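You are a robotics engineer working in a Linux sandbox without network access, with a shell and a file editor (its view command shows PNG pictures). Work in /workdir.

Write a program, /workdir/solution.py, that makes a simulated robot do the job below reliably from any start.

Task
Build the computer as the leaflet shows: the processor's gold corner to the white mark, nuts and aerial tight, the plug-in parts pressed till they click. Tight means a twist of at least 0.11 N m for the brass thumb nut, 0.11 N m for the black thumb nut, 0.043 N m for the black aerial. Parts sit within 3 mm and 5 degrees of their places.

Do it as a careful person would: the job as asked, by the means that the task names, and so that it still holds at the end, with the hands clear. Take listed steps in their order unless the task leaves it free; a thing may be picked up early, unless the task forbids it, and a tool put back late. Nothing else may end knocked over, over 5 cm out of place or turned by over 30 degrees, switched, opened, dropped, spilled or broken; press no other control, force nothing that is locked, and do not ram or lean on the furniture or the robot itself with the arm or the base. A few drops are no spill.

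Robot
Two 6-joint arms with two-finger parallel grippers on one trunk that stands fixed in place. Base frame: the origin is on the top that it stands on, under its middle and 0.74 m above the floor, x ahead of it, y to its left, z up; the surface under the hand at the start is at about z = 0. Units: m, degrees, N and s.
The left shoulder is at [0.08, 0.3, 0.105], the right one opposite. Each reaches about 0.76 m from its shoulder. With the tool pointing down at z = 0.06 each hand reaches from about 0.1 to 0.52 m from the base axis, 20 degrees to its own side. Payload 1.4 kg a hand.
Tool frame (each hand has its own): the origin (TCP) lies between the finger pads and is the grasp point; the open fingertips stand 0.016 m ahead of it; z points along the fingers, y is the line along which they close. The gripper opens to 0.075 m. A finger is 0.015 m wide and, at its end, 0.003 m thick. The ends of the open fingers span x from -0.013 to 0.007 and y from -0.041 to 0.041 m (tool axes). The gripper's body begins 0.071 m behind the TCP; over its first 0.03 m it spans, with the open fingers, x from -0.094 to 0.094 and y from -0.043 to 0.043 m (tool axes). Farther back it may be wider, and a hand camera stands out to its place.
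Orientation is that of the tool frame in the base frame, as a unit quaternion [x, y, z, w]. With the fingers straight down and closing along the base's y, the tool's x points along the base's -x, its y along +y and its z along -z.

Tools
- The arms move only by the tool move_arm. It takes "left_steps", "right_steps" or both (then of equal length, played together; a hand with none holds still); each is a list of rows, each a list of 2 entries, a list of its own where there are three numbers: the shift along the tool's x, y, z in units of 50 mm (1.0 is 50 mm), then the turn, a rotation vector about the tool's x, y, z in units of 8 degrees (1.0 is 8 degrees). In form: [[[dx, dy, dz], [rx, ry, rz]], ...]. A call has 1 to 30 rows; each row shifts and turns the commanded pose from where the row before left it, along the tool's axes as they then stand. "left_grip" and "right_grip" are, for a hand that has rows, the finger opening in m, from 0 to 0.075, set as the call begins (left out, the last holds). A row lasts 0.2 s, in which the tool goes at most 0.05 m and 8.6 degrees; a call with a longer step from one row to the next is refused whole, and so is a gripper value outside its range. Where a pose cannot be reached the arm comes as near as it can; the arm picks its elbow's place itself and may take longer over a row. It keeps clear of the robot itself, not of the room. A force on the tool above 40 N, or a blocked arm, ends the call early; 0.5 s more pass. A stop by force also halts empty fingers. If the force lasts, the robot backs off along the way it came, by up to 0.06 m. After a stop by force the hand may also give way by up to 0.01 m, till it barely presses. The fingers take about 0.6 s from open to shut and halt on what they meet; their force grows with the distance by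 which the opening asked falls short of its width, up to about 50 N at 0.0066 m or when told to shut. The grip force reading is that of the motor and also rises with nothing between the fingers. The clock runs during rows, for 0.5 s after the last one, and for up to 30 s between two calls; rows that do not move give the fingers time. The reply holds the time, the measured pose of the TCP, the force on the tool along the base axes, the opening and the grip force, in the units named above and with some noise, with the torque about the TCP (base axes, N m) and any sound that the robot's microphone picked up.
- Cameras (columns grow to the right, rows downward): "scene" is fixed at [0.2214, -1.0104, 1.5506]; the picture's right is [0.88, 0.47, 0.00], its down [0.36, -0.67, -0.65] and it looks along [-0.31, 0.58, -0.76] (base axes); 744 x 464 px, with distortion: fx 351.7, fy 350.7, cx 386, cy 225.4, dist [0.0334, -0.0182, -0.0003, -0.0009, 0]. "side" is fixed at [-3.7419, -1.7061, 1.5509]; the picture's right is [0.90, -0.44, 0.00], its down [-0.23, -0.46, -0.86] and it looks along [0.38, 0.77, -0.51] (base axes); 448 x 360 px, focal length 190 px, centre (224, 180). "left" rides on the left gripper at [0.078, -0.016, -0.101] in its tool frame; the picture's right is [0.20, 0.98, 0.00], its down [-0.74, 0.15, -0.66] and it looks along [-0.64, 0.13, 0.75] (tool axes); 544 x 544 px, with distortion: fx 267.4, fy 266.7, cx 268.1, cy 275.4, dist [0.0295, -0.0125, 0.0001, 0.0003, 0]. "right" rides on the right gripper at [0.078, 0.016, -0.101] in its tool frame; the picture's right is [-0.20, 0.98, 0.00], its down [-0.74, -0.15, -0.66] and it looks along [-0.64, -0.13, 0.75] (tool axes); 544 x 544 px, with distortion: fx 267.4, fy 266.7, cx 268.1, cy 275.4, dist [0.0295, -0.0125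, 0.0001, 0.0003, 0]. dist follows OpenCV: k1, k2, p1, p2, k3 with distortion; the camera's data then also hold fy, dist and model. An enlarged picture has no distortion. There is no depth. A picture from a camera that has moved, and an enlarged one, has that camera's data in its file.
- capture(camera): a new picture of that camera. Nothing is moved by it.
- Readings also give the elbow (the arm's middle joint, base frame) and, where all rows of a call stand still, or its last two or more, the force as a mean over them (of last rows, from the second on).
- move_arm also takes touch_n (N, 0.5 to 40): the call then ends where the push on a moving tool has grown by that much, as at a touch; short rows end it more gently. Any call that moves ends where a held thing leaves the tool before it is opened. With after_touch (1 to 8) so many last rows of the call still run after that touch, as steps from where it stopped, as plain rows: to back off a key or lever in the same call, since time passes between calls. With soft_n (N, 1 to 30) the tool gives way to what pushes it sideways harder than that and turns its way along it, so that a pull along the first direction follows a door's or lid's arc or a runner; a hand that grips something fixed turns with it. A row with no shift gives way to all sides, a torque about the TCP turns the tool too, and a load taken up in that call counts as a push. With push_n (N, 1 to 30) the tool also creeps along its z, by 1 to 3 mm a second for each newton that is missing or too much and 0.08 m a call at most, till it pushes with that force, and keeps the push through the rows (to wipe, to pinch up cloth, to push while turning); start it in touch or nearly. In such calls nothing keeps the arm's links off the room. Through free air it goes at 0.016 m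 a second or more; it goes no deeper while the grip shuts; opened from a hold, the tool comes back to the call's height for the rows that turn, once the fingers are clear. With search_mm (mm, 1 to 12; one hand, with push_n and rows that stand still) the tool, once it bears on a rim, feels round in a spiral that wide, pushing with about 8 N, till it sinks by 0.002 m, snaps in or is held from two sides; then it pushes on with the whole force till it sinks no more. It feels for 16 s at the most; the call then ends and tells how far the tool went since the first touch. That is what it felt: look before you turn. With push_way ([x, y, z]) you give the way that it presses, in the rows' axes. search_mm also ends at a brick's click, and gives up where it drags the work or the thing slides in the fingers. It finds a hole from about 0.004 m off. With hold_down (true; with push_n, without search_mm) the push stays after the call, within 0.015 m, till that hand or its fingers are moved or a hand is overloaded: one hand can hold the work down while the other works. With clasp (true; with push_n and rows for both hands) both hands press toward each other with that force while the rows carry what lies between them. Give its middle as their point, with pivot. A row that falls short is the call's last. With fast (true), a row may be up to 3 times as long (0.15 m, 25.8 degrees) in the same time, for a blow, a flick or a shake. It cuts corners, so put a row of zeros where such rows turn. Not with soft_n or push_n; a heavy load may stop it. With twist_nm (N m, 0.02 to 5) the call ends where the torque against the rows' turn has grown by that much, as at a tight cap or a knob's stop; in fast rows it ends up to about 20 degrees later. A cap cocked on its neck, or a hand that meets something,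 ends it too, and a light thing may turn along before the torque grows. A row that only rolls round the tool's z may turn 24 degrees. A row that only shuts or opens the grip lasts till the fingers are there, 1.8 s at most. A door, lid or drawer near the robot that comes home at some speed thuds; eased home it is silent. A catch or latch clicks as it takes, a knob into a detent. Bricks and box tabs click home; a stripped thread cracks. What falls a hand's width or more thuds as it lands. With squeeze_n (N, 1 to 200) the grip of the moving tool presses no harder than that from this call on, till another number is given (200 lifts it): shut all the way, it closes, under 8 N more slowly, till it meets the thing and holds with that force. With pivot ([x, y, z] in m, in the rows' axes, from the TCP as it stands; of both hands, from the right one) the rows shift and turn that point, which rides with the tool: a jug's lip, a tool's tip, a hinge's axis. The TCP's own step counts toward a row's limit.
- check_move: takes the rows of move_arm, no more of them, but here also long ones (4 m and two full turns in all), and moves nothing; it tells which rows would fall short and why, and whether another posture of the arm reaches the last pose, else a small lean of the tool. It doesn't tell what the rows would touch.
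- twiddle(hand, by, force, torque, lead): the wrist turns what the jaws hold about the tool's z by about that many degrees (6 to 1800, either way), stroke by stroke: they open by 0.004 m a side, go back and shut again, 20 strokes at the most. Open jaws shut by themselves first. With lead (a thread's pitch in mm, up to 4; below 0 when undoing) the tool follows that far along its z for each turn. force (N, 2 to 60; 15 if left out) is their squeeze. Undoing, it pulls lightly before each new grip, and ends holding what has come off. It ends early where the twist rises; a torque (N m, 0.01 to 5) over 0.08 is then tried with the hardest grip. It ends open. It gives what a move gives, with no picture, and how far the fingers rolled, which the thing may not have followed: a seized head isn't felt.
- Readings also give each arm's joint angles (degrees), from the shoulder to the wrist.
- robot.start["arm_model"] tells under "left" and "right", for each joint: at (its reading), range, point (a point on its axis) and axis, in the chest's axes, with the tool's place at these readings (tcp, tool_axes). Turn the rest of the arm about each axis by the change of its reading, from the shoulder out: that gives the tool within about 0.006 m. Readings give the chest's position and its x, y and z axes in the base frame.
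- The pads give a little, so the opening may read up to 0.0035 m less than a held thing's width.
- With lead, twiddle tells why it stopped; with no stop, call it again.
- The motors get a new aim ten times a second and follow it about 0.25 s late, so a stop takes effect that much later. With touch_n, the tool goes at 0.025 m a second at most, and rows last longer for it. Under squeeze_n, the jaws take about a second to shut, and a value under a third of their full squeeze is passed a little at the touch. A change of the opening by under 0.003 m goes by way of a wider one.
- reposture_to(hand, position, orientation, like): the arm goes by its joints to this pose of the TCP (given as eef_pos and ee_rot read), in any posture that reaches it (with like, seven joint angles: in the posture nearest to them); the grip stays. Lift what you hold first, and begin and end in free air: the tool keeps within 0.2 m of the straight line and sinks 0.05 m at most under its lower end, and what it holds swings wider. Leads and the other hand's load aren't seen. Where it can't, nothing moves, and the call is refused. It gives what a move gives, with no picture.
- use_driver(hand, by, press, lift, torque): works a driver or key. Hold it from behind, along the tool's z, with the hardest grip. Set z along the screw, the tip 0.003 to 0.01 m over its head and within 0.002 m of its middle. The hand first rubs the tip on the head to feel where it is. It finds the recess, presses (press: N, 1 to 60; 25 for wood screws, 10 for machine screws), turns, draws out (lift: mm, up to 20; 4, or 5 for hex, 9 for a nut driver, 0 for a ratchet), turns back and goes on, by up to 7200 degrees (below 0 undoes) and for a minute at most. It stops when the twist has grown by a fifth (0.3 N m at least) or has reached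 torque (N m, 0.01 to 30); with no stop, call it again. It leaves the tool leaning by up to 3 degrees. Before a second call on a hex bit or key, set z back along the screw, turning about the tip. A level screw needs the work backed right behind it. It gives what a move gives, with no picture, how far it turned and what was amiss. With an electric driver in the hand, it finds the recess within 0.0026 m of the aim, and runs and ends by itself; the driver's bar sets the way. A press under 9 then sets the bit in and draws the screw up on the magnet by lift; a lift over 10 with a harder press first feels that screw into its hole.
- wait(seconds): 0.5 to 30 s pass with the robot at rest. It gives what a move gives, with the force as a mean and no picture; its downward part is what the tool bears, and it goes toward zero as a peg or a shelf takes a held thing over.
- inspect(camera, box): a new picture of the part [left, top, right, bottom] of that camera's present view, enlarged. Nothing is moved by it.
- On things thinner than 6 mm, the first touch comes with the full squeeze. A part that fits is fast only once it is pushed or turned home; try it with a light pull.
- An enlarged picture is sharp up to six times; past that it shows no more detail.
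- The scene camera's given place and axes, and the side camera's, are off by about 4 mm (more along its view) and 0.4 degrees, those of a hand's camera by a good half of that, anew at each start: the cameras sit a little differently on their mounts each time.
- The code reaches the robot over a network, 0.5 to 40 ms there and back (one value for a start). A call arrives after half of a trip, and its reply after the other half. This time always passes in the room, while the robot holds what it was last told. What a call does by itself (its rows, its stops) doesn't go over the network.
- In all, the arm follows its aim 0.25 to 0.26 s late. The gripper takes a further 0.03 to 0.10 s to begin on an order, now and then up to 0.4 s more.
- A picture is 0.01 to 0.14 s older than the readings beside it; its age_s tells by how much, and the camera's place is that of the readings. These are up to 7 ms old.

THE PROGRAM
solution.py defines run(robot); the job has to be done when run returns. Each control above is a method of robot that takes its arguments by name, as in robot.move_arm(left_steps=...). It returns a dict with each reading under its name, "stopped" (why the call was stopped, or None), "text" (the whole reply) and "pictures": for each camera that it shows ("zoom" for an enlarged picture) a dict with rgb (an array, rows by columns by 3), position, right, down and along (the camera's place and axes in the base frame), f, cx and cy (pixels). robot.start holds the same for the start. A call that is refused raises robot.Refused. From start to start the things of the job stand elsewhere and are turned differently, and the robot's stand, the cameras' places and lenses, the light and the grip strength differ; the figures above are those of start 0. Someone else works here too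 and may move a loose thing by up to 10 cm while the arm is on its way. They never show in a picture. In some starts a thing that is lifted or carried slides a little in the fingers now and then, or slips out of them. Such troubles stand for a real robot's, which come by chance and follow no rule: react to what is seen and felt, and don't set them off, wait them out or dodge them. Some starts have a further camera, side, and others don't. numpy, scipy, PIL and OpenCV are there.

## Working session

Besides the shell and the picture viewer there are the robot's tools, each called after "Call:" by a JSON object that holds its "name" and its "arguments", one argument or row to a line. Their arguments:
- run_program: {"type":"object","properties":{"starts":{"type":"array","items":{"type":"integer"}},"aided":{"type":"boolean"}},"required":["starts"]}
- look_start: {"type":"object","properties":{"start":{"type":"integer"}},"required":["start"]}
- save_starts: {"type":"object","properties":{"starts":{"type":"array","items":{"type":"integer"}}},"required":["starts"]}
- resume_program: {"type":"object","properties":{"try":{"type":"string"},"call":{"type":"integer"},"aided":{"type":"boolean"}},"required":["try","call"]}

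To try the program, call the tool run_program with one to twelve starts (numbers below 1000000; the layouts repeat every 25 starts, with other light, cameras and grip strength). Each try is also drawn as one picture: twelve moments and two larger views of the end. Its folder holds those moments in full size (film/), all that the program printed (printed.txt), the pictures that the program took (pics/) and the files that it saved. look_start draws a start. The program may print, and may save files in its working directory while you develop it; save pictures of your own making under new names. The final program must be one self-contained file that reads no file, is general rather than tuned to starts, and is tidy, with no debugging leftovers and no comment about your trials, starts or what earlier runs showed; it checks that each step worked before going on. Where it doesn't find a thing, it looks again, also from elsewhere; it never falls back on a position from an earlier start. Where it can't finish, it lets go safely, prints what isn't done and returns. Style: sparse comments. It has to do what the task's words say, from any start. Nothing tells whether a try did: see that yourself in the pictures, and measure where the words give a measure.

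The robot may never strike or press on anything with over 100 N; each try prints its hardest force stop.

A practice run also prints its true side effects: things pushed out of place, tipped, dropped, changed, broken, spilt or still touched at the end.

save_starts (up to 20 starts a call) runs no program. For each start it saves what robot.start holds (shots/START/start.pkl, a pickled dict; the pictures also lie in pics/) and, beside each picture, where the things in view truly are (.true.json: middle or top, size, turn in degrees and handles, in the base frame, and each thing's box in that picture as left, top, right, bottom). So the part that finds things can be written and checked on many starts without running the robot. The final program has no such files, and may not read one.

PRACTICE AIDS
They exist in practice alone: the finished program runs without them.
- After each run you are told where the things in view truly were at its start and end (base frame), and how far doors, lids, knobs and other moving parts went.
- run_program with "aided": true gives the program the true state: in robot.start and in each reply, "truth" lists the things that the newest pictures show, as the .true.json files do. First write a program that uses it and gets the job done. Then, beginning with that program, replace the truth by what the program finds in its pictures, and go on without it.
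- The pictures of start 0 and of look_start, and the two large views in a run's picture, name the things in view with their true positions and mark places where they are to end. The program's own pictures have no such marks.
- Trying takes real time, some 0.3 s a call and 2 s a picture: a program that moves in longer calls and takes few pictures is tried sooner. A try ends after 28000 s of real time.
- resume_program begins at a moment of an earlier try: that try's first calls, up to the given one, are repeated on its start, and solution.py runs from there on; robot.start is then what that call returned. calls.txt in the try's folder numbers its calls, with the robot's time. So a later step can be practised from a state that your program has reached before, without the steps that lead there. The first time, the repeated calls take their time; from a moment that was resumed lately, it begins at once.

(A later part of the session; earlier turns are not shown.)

```bash
cd /workdir && ls && ls src dev && wc -l src/*.py && cat src/a_geo.py src/b_shape.py
```

```text
dev
pics
py
runs
shots
solution.py
src
start0
tmp
dev:
_e.py
base0.py
base1.py
build.py
cover.py
errfit.py
errfit2.py
errfit3.py
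g_board.py
g_finger.py
g_frame.py
g_parts.py
g_stand.py
kin0.py
lg
logger.py
mont.py
obs.py
pr.py
t1.py
t2.py
t3.py
t4.py
t_choose.py
t_fit.py
t_survey.py
u.py
x_nut.py
x_self.py

src:
a_geo.py
b_shape.py
c_things.py
d_vision.py
e_chain.py
f_arm.py
g_scene.py
h_work.py
i_screw.py
j_job.py
   87 src/a_geo.py
  148 src/b_shape.py
  146 src/c_things.py
  234 src/d_vision.py
  127 src/e_chain.py
  257 src/f_arm.py
  133 src/g_scene.py
  267 src/h_work.py
  110 src/i_screw.py
   76 src/j_job.py
 1585 total
"""Builds the spare PC of the leaflet with two arms, guided by the hand cameras."""
import contextlib
import dataclasses

import cv2
import numpy as np
from scipy.spatial.transform import Rotation

MM = 0.001
DEG = np.pi / 180
UP = np.array([0.0, 0.0, 1.0])
DOWN = np.diag([-1.0, 1.0, -1.0])
PINCH = np.array([0.0, 0.0, 0.008])


# ---------------------------------------------------------------- poses

def rot(vector):
    return cv2.Rodrigues(np.asarray(vector, float))[0]


def rotvec(matrix):
    return Rotation.from_matrix(matrix[:3, :3]).as_rotvec()


def pose(position=(0, 0, 0), rotation=None):
    result = np.eye(4)
    result[:3, 3] = position
    if rotation is not None:
        result[:3, :3] = rotation
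    return result


def at(x=0.0, y=0.0, z=0.0, yaw=0.0):
    """A pose from millimetres and degrees."""
    return pose(np.array([x, y, z]) * MM, rot(UP * yaw * DEG))


def raised(t, height):
    return at(z=height) @ t


def hand_pose(x, y, z, yaw, lean=0.0):
    """The tool with the middle of its fingertips at x, y, z, leaning its camera's side down."""
    return at(x, y, z, yaw) @ pose(rotation=rot([0, -lean * DEG, 0]) @ DOWN) @ pose(-PINCH)


def inv(t):
    return pose(-t[:3, :3].T @ t[:3, 3], t[:3, :3].T)


def apply(t, points):
    return np.asarray(points) @ t[:3, :3].T + t[:3, 3]


def nudged(t, twist):
    """The pose t, shifted and turned in its own axes."""
    return t @ pose(twist[:3], rot(twist[3:]))


def twist_between(a, b):
    step = inv(a) @ b
    return np.r_[step[:3, 3], rotvec(step)]


def yaw_of(t):
    return np.arctan2(-t[0, 1], t[1, 1]) / DEG


def wrap(angle, period=360.0):
    return (angle + period / 2) % period - period / 2


def unit(v):
    return v / np.maximum(np.linalg.norm(v, axis=-1, keepdims=True), 1e-12)


def spread(x, y, z, roll, pitch, yaw):
    """The information matrix of a pose known to so many millimetres and degrees."""
    return np.diag(np.r_[np.array([x, y, z]) * MM, np.array([roll, pitch, yaw]) * DEG] ** -2.0)


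def about(centre, place, info):
    """An information matrix that is given in the pose centre's axes, for a thing at place."""
    turn, shift = (inv(centre) @ place)[:3, :3], (inv(centre) @ place)[:3, 3]
    carried = np.block([[turn, np.cross(shift, turn.T).T], [np.zeros((3, 3)), turn]])
    return carried.T @ info @ carried


# ---------------------------------------------------------------- shapes

class Shape:
    """Edges and solids of a rigid thing, given in millimetres in its own frame."""

    def __init__(self, spacing=2.0):
        self.spacing = spacing
        self.points = np.zeros((0, 3))
        self.tangents = np.zeros((0, 3))
        self.radii = np.zeros(0)
        self.boxes = []
        self.rods = []
        self.paint = []

    def add(self, points, tangents, radii=0.0):
        self.points = np.vstack([self.points, points * MM])
        self.tangents = np.vstack([self.tangents, np.broadcast_to(unit(tangents), points.shape)])
        self.radii = np.r_[self.radii, np.broadcast_to(radii, len(points)) * MM]
        return self

    def fractions(self, length):
        count = max(2, int(length / self.spacing + 0.37))
        return (np.arange(count) + 0.5) / count

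    def line(self, a, b):
        a, b = np.array(a, float), np.array(b, float)
        return self.add(a + np.outer(self.fractions(np.linalg.norm(b - a)), b - a), b - a)

    def loop(self, corners):
        for a, b in zip(corners, corners[1:] + corners[:1]):
            self.line(a, b)
        return self

    def rect(self, x, y, dx, dy, z):
        return self.loop([(x + i * dx / 2, y + j * dy / 2, z) for i, j in ((-1, -1), (1, -1), (1, 1), (-1, 1))])

    def circle(self, x, y, radius, z):
        angle = 2 * np.pi * self.fractions(max(2 * np.pi * radius, 12 * self.spacing))
        c, s = np.cos(angle), np.sin(angle)
        return self.add(np.c_[x + radius * c, y + radius * s, z + 0 * c], np.c_[-s, c, 0 * c])

    def solid(self, x, y, dx, dy, z0, z1):
        self.boxes.append(np.array([[x - dx / 2, y - dy / 2, z0], [x + dx / 2, y + dy / 2, z1]]) * MM)
        return self

    def cage(self, x, y, dx, dy, z0, z1):
        self.rect(x, y, dx, dy, z0).rect(x, y, dx, dy, z1)
        if z1 - z0 > 3:
            for cx in (x - dx / 2, x + dx / 2):
                for cy in (y - dy / 2, y + dy / 2):
                    self.line((cx, cy, z0), (cx, cy, z1))
        return self

    def box(self, *extent):
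        return self.cage(*extent).solid(*extent)

    def well(self, x, y, dx, dy, wall, z0, z1):
        """Four walls round an opening of dx by dy."""
        self.cage(x, y, dx + 2 * wall, dy + 2 * wall, z0, z1).rect(x, y, dx, dy, z1)
        for side in (-0.5, 0.5):
            self.solid(x + side * (dx + wall), y, wall, dy + 2 * wall, z0, z1)
            self.solid(x, y + side * (dy + wall), dx + 2 * wall, wall, z0, z1)
        return self

    def flanks(self, x, y, r0, r1, z0, z1):
        part = self.fractions(z1 - z0)
        for side in (-1, 1):
            self.add(np.c_[x + 0 * part, y + 0 * part, z0 + (z1 - z0) * part], UP, side * (r0 + (r1 - r0) * part))
        self.rods.append(np.array([x, y, min(r0, r1), z0, z1]) * MM)
        return self

    def rod(self, x, y, radius, z0, z1):
        return self.flanks(x, y, radius, radius, z0, z1).circle(x, y, radius, z0).circle(x, y, radius, z1)

    def painted(self, colour, x, y, dx, dy, z):
        """A level patch that is warm in colour (yellow to red), plain or dark."""
        grid = np.mgrid[-0.5:0.5:5j, -0.5:0.5:5j].reshape(2, -1).T * (dx, dy) + (x, y)
        self.paint.append((colour, np.c_[grid, np.full(len(grid), z)] * MM))
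        return self

    def edges(self, eye):
        """Edge points as seen from eye, where the flanks of round things are outlines."""
        flat = (eye - self.points) * [1, 1, 0]
        toward = unit(flat)
        sine = np.clip(self.radii / np.maximum(np.linalg.norm(flat, axis=1), 1e-9), -1, 1)[:, None]
        return self.points + self.radii[:, None] * (toward * sine + np.cross(UP, toward) * np.sqrt(1 - sine ** 2))

    def hides(self, eye, points, margin):
        """Which points lie behind the solids, these being grown by margin."""
        ray = points - eye
        ray[np.abs(ray) < 1e-9] = 1e-9
        hidden = np.zeros(len(points), bool)
        for low, high in self.boxes:
            a, b = (low - margin - eye) / ray, (high + margin - eye) / ray
            hidden |= np.minimum(a, b).max(1).clip(0) < np.minimum(np.maximum(a, b).min(1), 1)
        length = (ray[:, :2] ** 2).sum(1)
        for x, y, radius, z0, z1 in self.rods:
            start = eye[:2] - (x, y)
            middle = -(ray[:, :2] @ start) / length
            half = np.sqrt(np.maximum(middle ** 2 - (start @ start - (radius + margin) ** 2) / length, 0))
            a, b = (z0 - margin - eye[2]) / ray[:, 2], (z1 + margin - eye[2]) / ray[:, 2]
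            hidden |= np.maximum(middle - half, np.minimum(a, b)).clip(0) < np.minimum(middle + half, np.maximum(a, b)).clip(None, 1)
        return hidden

    def distance(self, points):
        """How far the nearest of the points is from the solids."""
        nearest = 1.0
        for low, high in self.boxes:
            nearest = min(nearest, gap(np.maximum(low - points, points - high)))
        for x, y, radius, z0, z1 in self.rods:
            aside = np.hypot(points[:, 0] - x, points[:, 1] - y) - radius
            nearest = min(nearest, gap(np.c_[aside, np.maximum(z0 - points[:, 2], points[:, 2] - z1)]))
        return nearest


def gap(outside):
    return float((np.linalg.norm(outside.clip(0), axis=1) + outside.max(1).clip(None, 0)).min())


class Thing:
    """A rigid thing that rests on its base: another thing, a hand, or with None the table."""

    def __init__(self, name, shape, height=0.0, weight=0.0, base=None, local=None):
        self.name, self.shape, self.height, self.weight = name, shape, height, weight
        self.base, self.local = base, local

    @property
    def place(self):
        if self.base is None:
            return self.local
        return None if self.base.place is None else self.base.place @ self.local

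    def put(self, place, base=None):
        self.base, self.local = base, place if base is None else inv(base.place) @ place


def clearance(points, things):
    """The gap in millimetres between the points and the things, up to 30."""
    nearest = 30 * MM
    for thing in things:
        local = apply(inv(thing.place), points)
        low, high = thing.shape.points.min(0), thing.shape.points.max(0)
        local = local[np.all((local > low - nearest) & (local < high + nearest), axis=1)]
        if len(local):
            nearest = min(nearest, max(thing.shape.distance(local), 0))
    return nearest / MM
```

```bash
cd /workdir && cat src/c_things.py src/d_vision.py
```

```text
# ---------------------------------------------------------------- the things

def finger_shape(opening):
    """The outline of the fingers as their own camera sees it, in the tool frame."""
    shape = Shape(1.5)
    for side in (-1, 1):
        for chain in (((6.8, 2.67, 15.25), (7.33, 7.32, -13), (8.4, 19.44, -45)),
                      ((6.8, 0.25, 15.25), (-5.96, 0.25, 14.9), (-26.74, 0.25, -13), (-43.1, 1.73, -30))):
            corners = [(x, side * (opening / MM / 2 + y), z) for x, y, z in chain]
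            for a, b in zip(corners, corners[1:]):
                shape.line(a, b)
    return shape


def finger_blocks(opening):
    """Convex pieces of both fingers, each as its eight corners in the tool frame."""
    sections = ((15.5, -6, 7, 2.8), (-13, -27, 7.5, 7.5), (-45, -58, 9, 20), (-70, -82, 10, 30))
    rings = [[np.array([(x, side * (opening / MM / 2 + y), z) for x in (back, front) for y in (0, thick)]) * MM
              for z, back, front, thick in sections] for side in (-1, 1)]
    return [np.vstack(pair) for ring in rings for pair in zip(ring, ring[1:])]


def hand_points(opening):
    """Points all over the hand and its camera, in the tool frame."""
    def fill(corners, counts):
        weights = [np.c_[1 - part, part] for part in map(lambda n: np.linspace(0, 1, n), counts)]
        return np.einsum("ai,bj,ck,ijkd->abcd", *weights, corners.reshape(2, 2, 2, 3)).reshape(-1, 3)

    points = [fill(block, (10, 7, 2)) for block in finger_blocks(opening)]
    for xs, ys, zs in (((-45, 12), (-45, 45), (-71, -100)), ((-90, -45), (-30, 30), (-71, -130)),
                       ((72, 100), (-30, 30), (-97, -125))):
        points.append(fill(np.array([(x, y, z) for x in xs for y in ys for z in zs]) * MM, (7, 9, 3)))
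    return np.vstack(points)


BOARD_HOLES = ((-77, 77), (77, -77), (77, 77), (-60, -77))


def fixture_shape():
    """The robot's own pole and shoulders."""
    return Shape(20).rod(0, 0, 52, 0, 500).rod(60, 300, 42, 0, 150).rod(60, -300, 42, 0, 150)


def support_shape(part):
    """The block or rest on which a part lies."""
    side = min(np.ptp(part.shape.points[:, 0]) / MM + 24, 150)
    return Shape(20).box(0, 0, side, side, 0, part.height - 2)


def frame_shape():
    shape = Shape(3).rect(0, 0, 200, 300, 0).solid(0, 0, 199, 299, -6, -0.3).painted("plain", 0, 50, 100, 100, 0)
    for x in (-80, -42):
        shape.well(x, -98, 13.3, 73.8, 1.45, 0, 23.3)
    shape.cage(42, -98, 100.6, 60.6, 0, 10.5)
    for side in (-1, 1):
        shape.solid(42 + side * 49.3, -98, 2, 60.6, 0, 10.5).solid(42, -98 + side * 29.3, 100.6, 2, 0, 10.5)
    shape.spacing = 1.5
    for (x, y), top in zip(BOARD_HOLES, (25, 25, 16, 16)):
        shape.rod(x, y + 55, 4.3, 0, 9.5).flanks(x, y + 55, 1.9, 1.9, 9.5, top)
    return shape


def board_shape():
    shape = Shape(2.5).rect(0, 0, 170, 170, 0).solid(0, 0, 170, 170, -1.6, 0)
    for x, y in BOARD_HOLES:
        shape.circle(x, y, 2.75, 0)
    for x, y, dx, dy in ((-40, 71, 12, 12), (-18, 71, 14, 8), (-50, -12, 10, 10), (30, -12, 16, 8), (0, -73, 40, 8)):
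        shape.rect(x, y, dx + 0.5, dy + 0.5, 0.6)
    shape.loop([(-34.2, 62.2, 0), (-19.7, 62.2, 0), (-34.2, 47.7, 0)])
    shape.box(0, 28, 43.8, 43.8, 0, 5.3).rect(0, 28, 32.3, 32.3, 5.4).painted("warm", 0, 28, 26, 26, 5.4)
    for x in (-43, 43):
        shape.rod(x, 28, 3.4, 0, 37).flanks(x, 28, 1.9, 1.9, 37, 52)
    for y in (-30, -55):
        shape.box(3.2, y, 138, 8.4, 0, 6)
    shape.box(-76, 8, 8.35, 46.8, 0, 9.15).box(72, 16, 23.7, 61.4, 0, 23.5).box(72, 30, 11.2, 18.7, 23.5, 32.8)
    for k in range(5):
        shape.circle(4 + 9 * k, 74, 2.73, 7.5)
    return shape.flanks(72, -2, 2.75, 2.75, 27, 33)


def processor_shape():
    shape = Shape(1.2).rect(0, 0, 38, 38, 0.9).solid(0, 0, 38, 38, 0, 0.9).rect(0, 0, 35.2, 35.2, 4).solid(0, 0, 35.2, 35.2, 0, 4)
    shape.line((-2.4, 17.6, 4), (-17.6, 2.4, 4))
    return shape.painted("warm", -13.5, 13.5, 5, 5, 4).painted("plain", 5, -5, 20, 20, 4)


def sink_shape():
    shape = Shape(1.5).box(0, 0, 56, 56.3, 2, 32).painted("plain", 0, 0, 50, 50, 32)
    for x in (-1, 1):
        shape.rect(x * 40.5, 0, 24.8, 21.3, 32).solid(x * 40.5, 0, 24.8, 21.3, 28, 32).circle(x * 43, 0, 3, 32)
        for y in (-1, 1):
            shape.flanks(x * 23.5, y * 23.5, 1.7, 1.7, 33, 38)
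    return shape


def fan_shape():
    shape = Shape(1.5).box(0, 0, 55.7, 55.7, 0, 15).circle(0, 0, 26, 15).circle(0, 0, 10.4, 15)
    for x in (-23.4, 23.4):
        shape.circle(x, -23.4, 2.2, 15).circle(x, 23.4, 2.2, 15)
    return shape.painted("plain", 0, 0, 50, 50, 15)


def supply_shape():
    shape = Shape(2).box(0, 0, 94.5, 54.5, 0, 45).rect(-26, 0, 29, 42.5, 45)
    return shape.circle(20.1, 0, 21.15, 45).circle(20.1, 0, 21.75, 45).painted("warm", -26, 0, 22, 34, 45).painted("plain", 20, 0, 40, 40, 45)


def nut_shape(colour):
    shape = Shape(0.8).rod(0, 0, 10.6, 5, 15).circle(0, 0, 2.3, 15)
    return shape.painted(colour, 0, 0, 12, 12, 15)


def stand_shape():
    shape = Shape(2.5).rect(0, 0, 170, 170, 8).solid(0, 0, 170, 170, 0, 8).painted("warm", -79, 0, 5, 156, 8)
    for y in (66, 30):
        shape.well(0, y, 135, 8.5, 3.56, 8, 26.4)
    for x in (24, 66):
        shape.well(x, -38, 11.6, 72.1, 3.56, 8, 24.4)
    return shape.well(-64, -12, 6.6, 13.9, 3.56, 8, 16.5).well(-16, -38, 3, 42, 3.56, 8, 16.6)


def memory_shape():
    return Shape(1.5).box(0, 0, 128, 6.2, 6, 34).box(0, 0, 133.3, 1.4, 0, 31)


def disk_shape():
    shape = Shape(2).box(0, 0, 9.65, 70, 0, 100).line((-4.83, -27, 71.4), (-4.83, 27, 71.4))
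    return shape.loop([(-4.83, -27, 41.4), (-4.83, 27, 41.4), (-4.83, 27, 91.4), (-4.83, -27, 91.4)])


def card_shape():
    shape = Shape(2).box(0, 0, 1.6, 92, 10, 62).box(-4.85, 0, 8.1, 34, 28, 60)
    return shape.box(-7.25, 38, 12.9, 20, 22, 38).box(-7.25, 38, 12.9, 20, 42, 58)


def stick_shape():
    return Shape(1).box(0, 0, 7.6, 17, 12.2, 51.7).box(0, 0, 4.5, 12, 0, 12.2)


def aerial_shape():
    shape = Shape(1.5).rod(0, 0, 7.2, 0, 18)
    for k in range(4):
        shape.flanks(0, 0, 6.6 - 0.71 * k, 5.89 - 0.71 * k, 18 + 19.25 * k, 37.25 + 19.25 * k)
    return shape


# ---------------------------------------------------------------- vision

NOISE = 1.5
SCATTER = np.vstack([np.zeros(6), np.random.default_rng(0).normal(size=(199, 6))])


class View:
    """One picture, freed of distortion, with the camera's pose."""

    def __init__(self, picture, camera):
        self.camera, self.arm, self.joints = camera, None, None
        self.focal = np.array([picture["f"], picture.get("fy", picture["f"])], float)
        self.centre = np.array([picture["cx"], picture["cy"]], float)
        self.rgb = np.ascontiguousarray(picture["rgb"])
        if "dist" in picture:
            matrix = np.array([[self.focal[0], 0, self.centre[0]], [0, self.focal[1], self.centre[1]], [0, 0, 1]])
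            maps = cv2.initUndistortRectifyMap(matrix, np.asarray(picture["dist"], float), None, matrix,
                                               self.rgb.shape[1::-1], cv2.CV_32FC1)
            self.rgb = cv2.remap(self.rgb, *maps, cv2.INTER_CUBIC, borderMode=cv2.BORDER_REPLICATE)
        self.image = cv2.GaussianBlur(self.rgb.astype(np.float32), (0, 0), 0.7)
        self.clear = np.zeros(self.rgb.shape[:2], np.uint8)
        self.clear[4:-4, 4:-4] = 1

    def mask_hand(self, mount, opening):
        hand = np.zeros_like(self.clear)
        for block in finger_blocks(opening):
            cv2.fillConvexPoly(hand, cv2.convexHull(self.pixels(apply(inv(mount), block)).astype(np.int32)), 1)
        hand[max(0, int(self.centre[1] + 0.36 * self.focal[1])):] = 1
        size = 2 * int(3 + self.focal[0] / 200) + 1
        self.clear[cv2.dilate(hand, cv2.getStructuringElement(cv2.MORPH_ELLIPSE, (size, size))) > 0] = 0

    def pixels(self, local):
        return local[..., :2] / np.maximum(local[..., 2:], 0.005) * self.focal + self.centre

    def project(self, points):
        return self.pixels(apply(inv(self.camera), points))

    def shows(self, pixels):
        x = np.clip(pixels[..., 0], 0, self.clear.shape[1] - 1).astype(int)
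        y = np.clip(pixels[..., 1], 0, self.clear.shape[0] - 1).astype(int)
        return self.clear[y, x] > 0

    def on_level(self, pixels, height):
        """Where the pixels' rays meet a level plane."""
        pixels = np.atleast_2d(pixels)
        rays = np.c_[(pixels - self.centre) / self.focal, np.ones(len(pixels))] @ self.camera[:3, :3].T
        return self.camera[:3, 3] + rays * (height - self.camera[2, 3]) / np.minimum(rays[:, 2:], -1e-3)

    def outline(self, shape, place, others=()):
        """The shape's edge points that are in sight, with their tangents, in its own frame."""
        eye = (inv(place) @ self.camera)[:3, 3]
        points = shape.edges(eye)
        keep = np.flatnonzero(self.shows(self.project(apply(place, points))))
        keep = keep[~shape.hides(eye, points[keep], -0.04 * MM)]
        for other in others:
            into = inv(other.place) @ place
            keep = keep[~other.shape.hides(apply(into, eye), apply(into, points[keep]), 0.4 * MM)]
        return points[keep], shape.tangents[keep]

    def detail(self, shape, place, others):
        """How wholly and how steeply the view shows a thing, from 0 to 1."""
        eye = (inv(place) @ self.camera)[:3, 3]
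        facing = np.sum(~shape.hides(eye, shape.edges(eye), -0.04 * MM))
        return (len(self.outline(shape, place, others)[0]) / max(facing, 1)) ** 2 * unit(eye)[2]

    def normals(self, place, points, tangents):
        pixels = self.project(apply(place, points))
        along = unit(self.project(apply(place, points + tangents * 1e-4)) - pixels)
        return pixels, along[:, ::-1] * [-1, 1]

    def steps(self, pixels, normals, reach, count=6):
        """The strongest steps in colour along each normal: their offsets and weights."""
        offsets = np.arange(-reach - 2, reach + 3)
        grid = pixels[:, None] + offsets[:, None] * normals[:, None]
        along = (normals[:, ::-1] * [-1, 1])[:, None]
        profile = sum(cv2.remap(self.image, (grid + k * along).astype(np.float32), None, cv2.INTER_LINEAR,
                                borderMode=cv2.BORDER_REPLICATE) for k in (-3, -1.5, 0, 1.5, 3)) / 5
        slope = np.linalg.norm(profile[:, 2:] - profile[:, :-2], axis=2)
        before, here, after = slope[:, :-2], slope[:, 1:-1], slope[:, 2:]
        contrast = here / (6 + 0.05 * profile[:, 2:-2].mean(2))
        weight = np.where((here > before) & (here >= after), np.clip(contrast - 0.6, 0, None), 0)
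        weight = weight / (weight + 1) * here / (cv2.dilate(here, np.ones((1, 7))) + 1e-6)
        where = offsets[2:-2] + 0.5 * (before - after) / np.minimum(before + after - 2 * here, -1e-6)
        best = np.argsort(-weight, axis=1)[:, :count]
        weight = np.take_along_axis(weight, best, 1)
        return np.where(weight > 0, np.take_along_axis(where, best, 1), 0), weight

    def jacobian(self, place, points, normals):
        """How the edge points move along their normals as the thing is nudged."""
        into = inv(self.camera) @ place
        local = apply(into, points)
        flat = normals * self.focal / local[:, 2:]
        pull = np.c_[flat, -(flat * local[:, :2]).sum(1) / local[:, 2]] @ into[:3, :3]
        return np.c_[pull, np.cross(points, pull)]


class Fit:
    """A fitted pose with its information matrix; share of the edge points were found, merit more than by chance."""

    def __init__(self, place, info=np.zeros((6, 6)), share=0.0, merit=0.0):
        self.place, self.info, self.share, self.merit, self.view = place, info, share, merit, None


def match(offsets, weights, moved, width):
    """Each edge point's likely offset among its candidates, and the trust in it."""
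    likely = weights * np.exp(-0.5 * ((offsets - moved[..., None]) / width[:, None]).astype(np.float32).clip(-8, 8) ** 2)
    total = likely.sum(-1)
    return (likely * offsets).sum(-1) / (total + 1e-12), total / (total + 0.15)


def anneal(edges, prior, back, twists, shrinks):
    """Draws each of the twists toward the edges under ever narrower gates; returns them, the best first."""
    offsets, weights, jacobian, span = edges
    for shrink in shrinks:
        aim, trust = match(offsets, weights, twists @ jacobian.T, np.maximum(span * shrink, 0.8))
        weighted = jacobian.T * trust[:, None] / NOISE ** 2
        twists = np.linalg.solve(weighted @ jacobian + prior, weighted @ aim[..., None] + (prior @ back)[:, None])[..., 0]
    cost = ((twists - back) @ prior * (twists - back)).sum(1)
    return twists[np.argsort(cost / 250 - trust.mean(1))]


def fit_edges(views, shape, place, prior, reach, others=(), anchor=None):
    """Moves a shape from place onto the edges in the views, looking up to reach (mm) aside."""
    anchor = place if anchor is None else anchor
    for scale in (1.0, 0.3, 0.0):
        parts = []
        for view in views:
            points, tangents = view.outline(shape, place, others)
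            if len(points) > 3:
                pixels, normals = view.normals(place, points, tangents)
                depth = np.median(apply(inv(view.camera) @ place, points)[:, 2])
                span = float(np.clip(scale * reach * MM * view.focal[0] / depth, 2.5, 60))
                parts.append((*view.steps(pixels, normals, int(span) + 2), view.jacobian(place, points, normals),
                              np.full(len(points), span)))
        if not parts:
            return Fit(place)
        edges = offsets, weights, jacobian, span = [np.concatenate(part) for part in zip(*parts)]
        back, twists = twist_between(place, anchor), np.zeros((1, 6))
        if scale:
            scaled = jacobian / span[:, None]
            twists = SCATTER[:int(200 * scale)] @ np.linalg.inv(np.linalg.cholesky(prior + 9 * scaled.T @ scaled / len(span)))
            some = [part[::1 + len(span) // 150] for part in edges]
            twists = anneal(some, prior, back, twists, (0.2, 0.15, 0.1))[:16]
        twist = anneal(edges, prior, back, twists, (0.1, 0.07, 0.05, 0.04, 0.03))[0]
        place = nudged(place, twist)
    trust = match(offsets, weights, jacobian @ twist + np.array([[0], [-3.2], [3.2]]), np.full(len(span), 0.8))[1]
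    found = np.mean(trust > 0.4, axis=1)
    return Fit(place, (jacobian.T * trust[0]) @ jacobian / NOISE ** 2, found[0], found[0] - 0.4 * (found[1] + found[2]))


def is_warm(colours):
    return colours[..., 0] > 1.3 * colours[..., 2] + 4


def colour_share(view, shape, place):
    """How much of the shape's worst patch has the colour that it should."""
    worst = 1.0
    for colour, points in shape.paint:
        pixels = view.project(apply(place, points))
        pixels = pixels[view.shows(pixels) & ~shape.hides((inv(place) @ view.camera)[:3, 3], points, -0.1 * MM)].astype(int)
        seen = view.image[pixels[:, 1], pixels[:, 0]]
        bright = is_warm(seen) | (seen[:, 0] > 215)
        if len(seen):
            worst = min(worst, {"warm": bright, "plain": ~is_warm(seen), "dark": ~bright}[colour].mean())
    return worst


def evidence(views, height, corner, cell, size):
    """Maps of a level plane: the strength of edges in eight directions, then the warm colour."""
    maps = np.zeros((9, *size), np.float32)
    for view in views:
        into, drop = inv(view.camera), view.camera[2, 3] - height
        plane = np.c_[into[:3, 1] * cell / 2, into[:3, 0] * cell / 2, apply(into, np.r_[corner - cell / 4, height])]
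        warp = np.array([[view.focal[0], 0, view.centre[0]], [0, view.focal[1], view.centre[1]], [0, 0, 1]]) @ plane
        blurred = cv2.GaussianBlur(view.image, (0, 0), 0.2 * cell * view.focal[0] / max(drop, 0.05))
        flat = cv2.warpPerspective(np.dstack([blurred, view.clear.astype(np.float32)]), warp, (2 * size[1], 2 * size[0]),
                                   flags=cv2.INTER_LINEAR | cv2.WARP_INVERSE_MAP)
        flat = cv2.resize(flat, size[::-1], interpolation=cv2.INTER_AREA)
        x, y = np.ogrid[:size[0], :size[1]]
        x, y = corner[0] + x * cell - view.camera[0, 3], corner[1] + y * cell - view.camera[1, 3]
        steep = (np.hypot(x, y) < 1.8 * drop) & (x * view.camera[0, 2] + y * view.camera[1, 2] > drop * view.camera[2, 2])
        usable = cv2.erode(((flat[..., 3] > 0.99) & steep).astype(np.uint8), None)
        dx, dy = (cv2.Sobel(flat[..., :3], -1, *order, scale=0.25) for order in ((0, 1), (1, 0)))
        xx, yy, xy = (dx * dx).sum(2), (dy * dy).sum(2), (dx * dy).sum(2)
        strength = usable * np.clip(np.sqrt(xx + yy) / (6 + 0.05 * flat[..., :3].mean(2)) - 0.5, 0, 1) / (xx + yy + 1e-6)
        for k in range(8):
            facing = (yy - xx) * np.cos(k * np.pi / 4) - 2 * xy * np.sin(k * np.pi / 4)
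            maps[k] = np.maximum(maps[k], strength * (1.6 * facing - 0.5 * (xx + yy)))
        maps[8] = np.maximum(maps[8], usable * is_warm(flat))
    maps = np.array([cv2.dilate(layer, None) * 0.7 + layer * 0.3 for layer in maps.clip(0, 1)])
    maps[:8] -= 0.7 * cv2.blur(maps[:8].mean(0), (15, 15))
    return maps


def candidates(views, shape, height, area, count, taken):
    """Upright poses in the area at which the shape agrees best with the views, and their grain in millimetres."""
    radius = np.linalg.norm(shape.points[:, :2], axis=1).max()
    cell = max(radius / 25, 1.2 * MM)
    keep = np.flatnonzero((np.abs(shape.tangents[:, 2]) < 0.1) & ~shape.hides(9 * UP, shape.points, -0.01 * MM))
    keep = keep[np.unique(np.round(shape.points[keep] / cell / 2.5), axis=0, return_index=True)[1]]
    warm = np.vstack([np.zeros((0, 3))] + [patch[::3] for colour, patch in shape.paint if colour == "warm"])
    points = np.vstack([shape.points[keep], warm])
    angles = np.arctan2(shape.tangents[keep, 1], shape.tangents[keep, 0]) / DEG
    levels = np.round(points[:, 2] / cell)
    common = sorted(set(levels), key=lambda level: -np.sum(levels == level))[:2]
    chosen = np.flatnonzero(np.isin(levels, common))
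    chosen = chosen[np.linspace(0, len(chosen) - 1, min(len(chosen), 100)).astype(int)]
    rim = int(radius / cell) + 2
    corner, inner = area[0] - rim * cell, np.ceil((area[1] - area[0]) / cell).astype(int)
    maps = {level: evidence(views, height + points[levels == level, 2].mean(), corner, cell, tuple(inner + 2 * rim))
            for level in common}
    free = np.ones(inner, np.float32)
    for thing in taken:
        cells = (apply(thing.place, thing.shape.points)[:, :2] - area[0]) / cell
        cv2.fillConvexPoly(free, cv2.convexHull(cells[:, ::-1].astype(np.int32)), 0)
    peaks = []
    for yaw in range(0, 360 if radius > 15 * MM else 1, 5):
        cells = np.round(points @ rot(UP * yaw * DEG).T / cell).astype(int) + rim
        ways = np.r_[np.round((angles + yaw) / 22.5) % 8, np.full(len(warm), 8)].astype(int)
        score = np.zeros(inner, np.float32)
        for (i, j, _), way, level in zip(cells[chosen], ways[chosen], levels[chosen]):
            score += maps[level][way, i:i + inner[0], j:j + inner[1]]
        score *= free
        for _ in range(count):
            i, j = np.unravel_index(score.argmax(), score.shape)
            peaks.append((score[i, j], area[0] + np.array([i, j]) * cell, yaw))
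            score[max(i - 5, 0):i + 6, max(j - 5, 0):j + 6] = 0
    best = []
    for _, spot, yaw in sorted(peaks, key=lambda peak: -peak[0]):
        if len(best) < count and all(np.linalg.norm(spot - other) > 4 * cell or abs(wrap(yaw - angle)) > 20 for other, angle in best):
            best.append((spot, yaw))
    return [at(*spot / MM, height / MM, yaw) for spot, yaw in best], cell / MM
```

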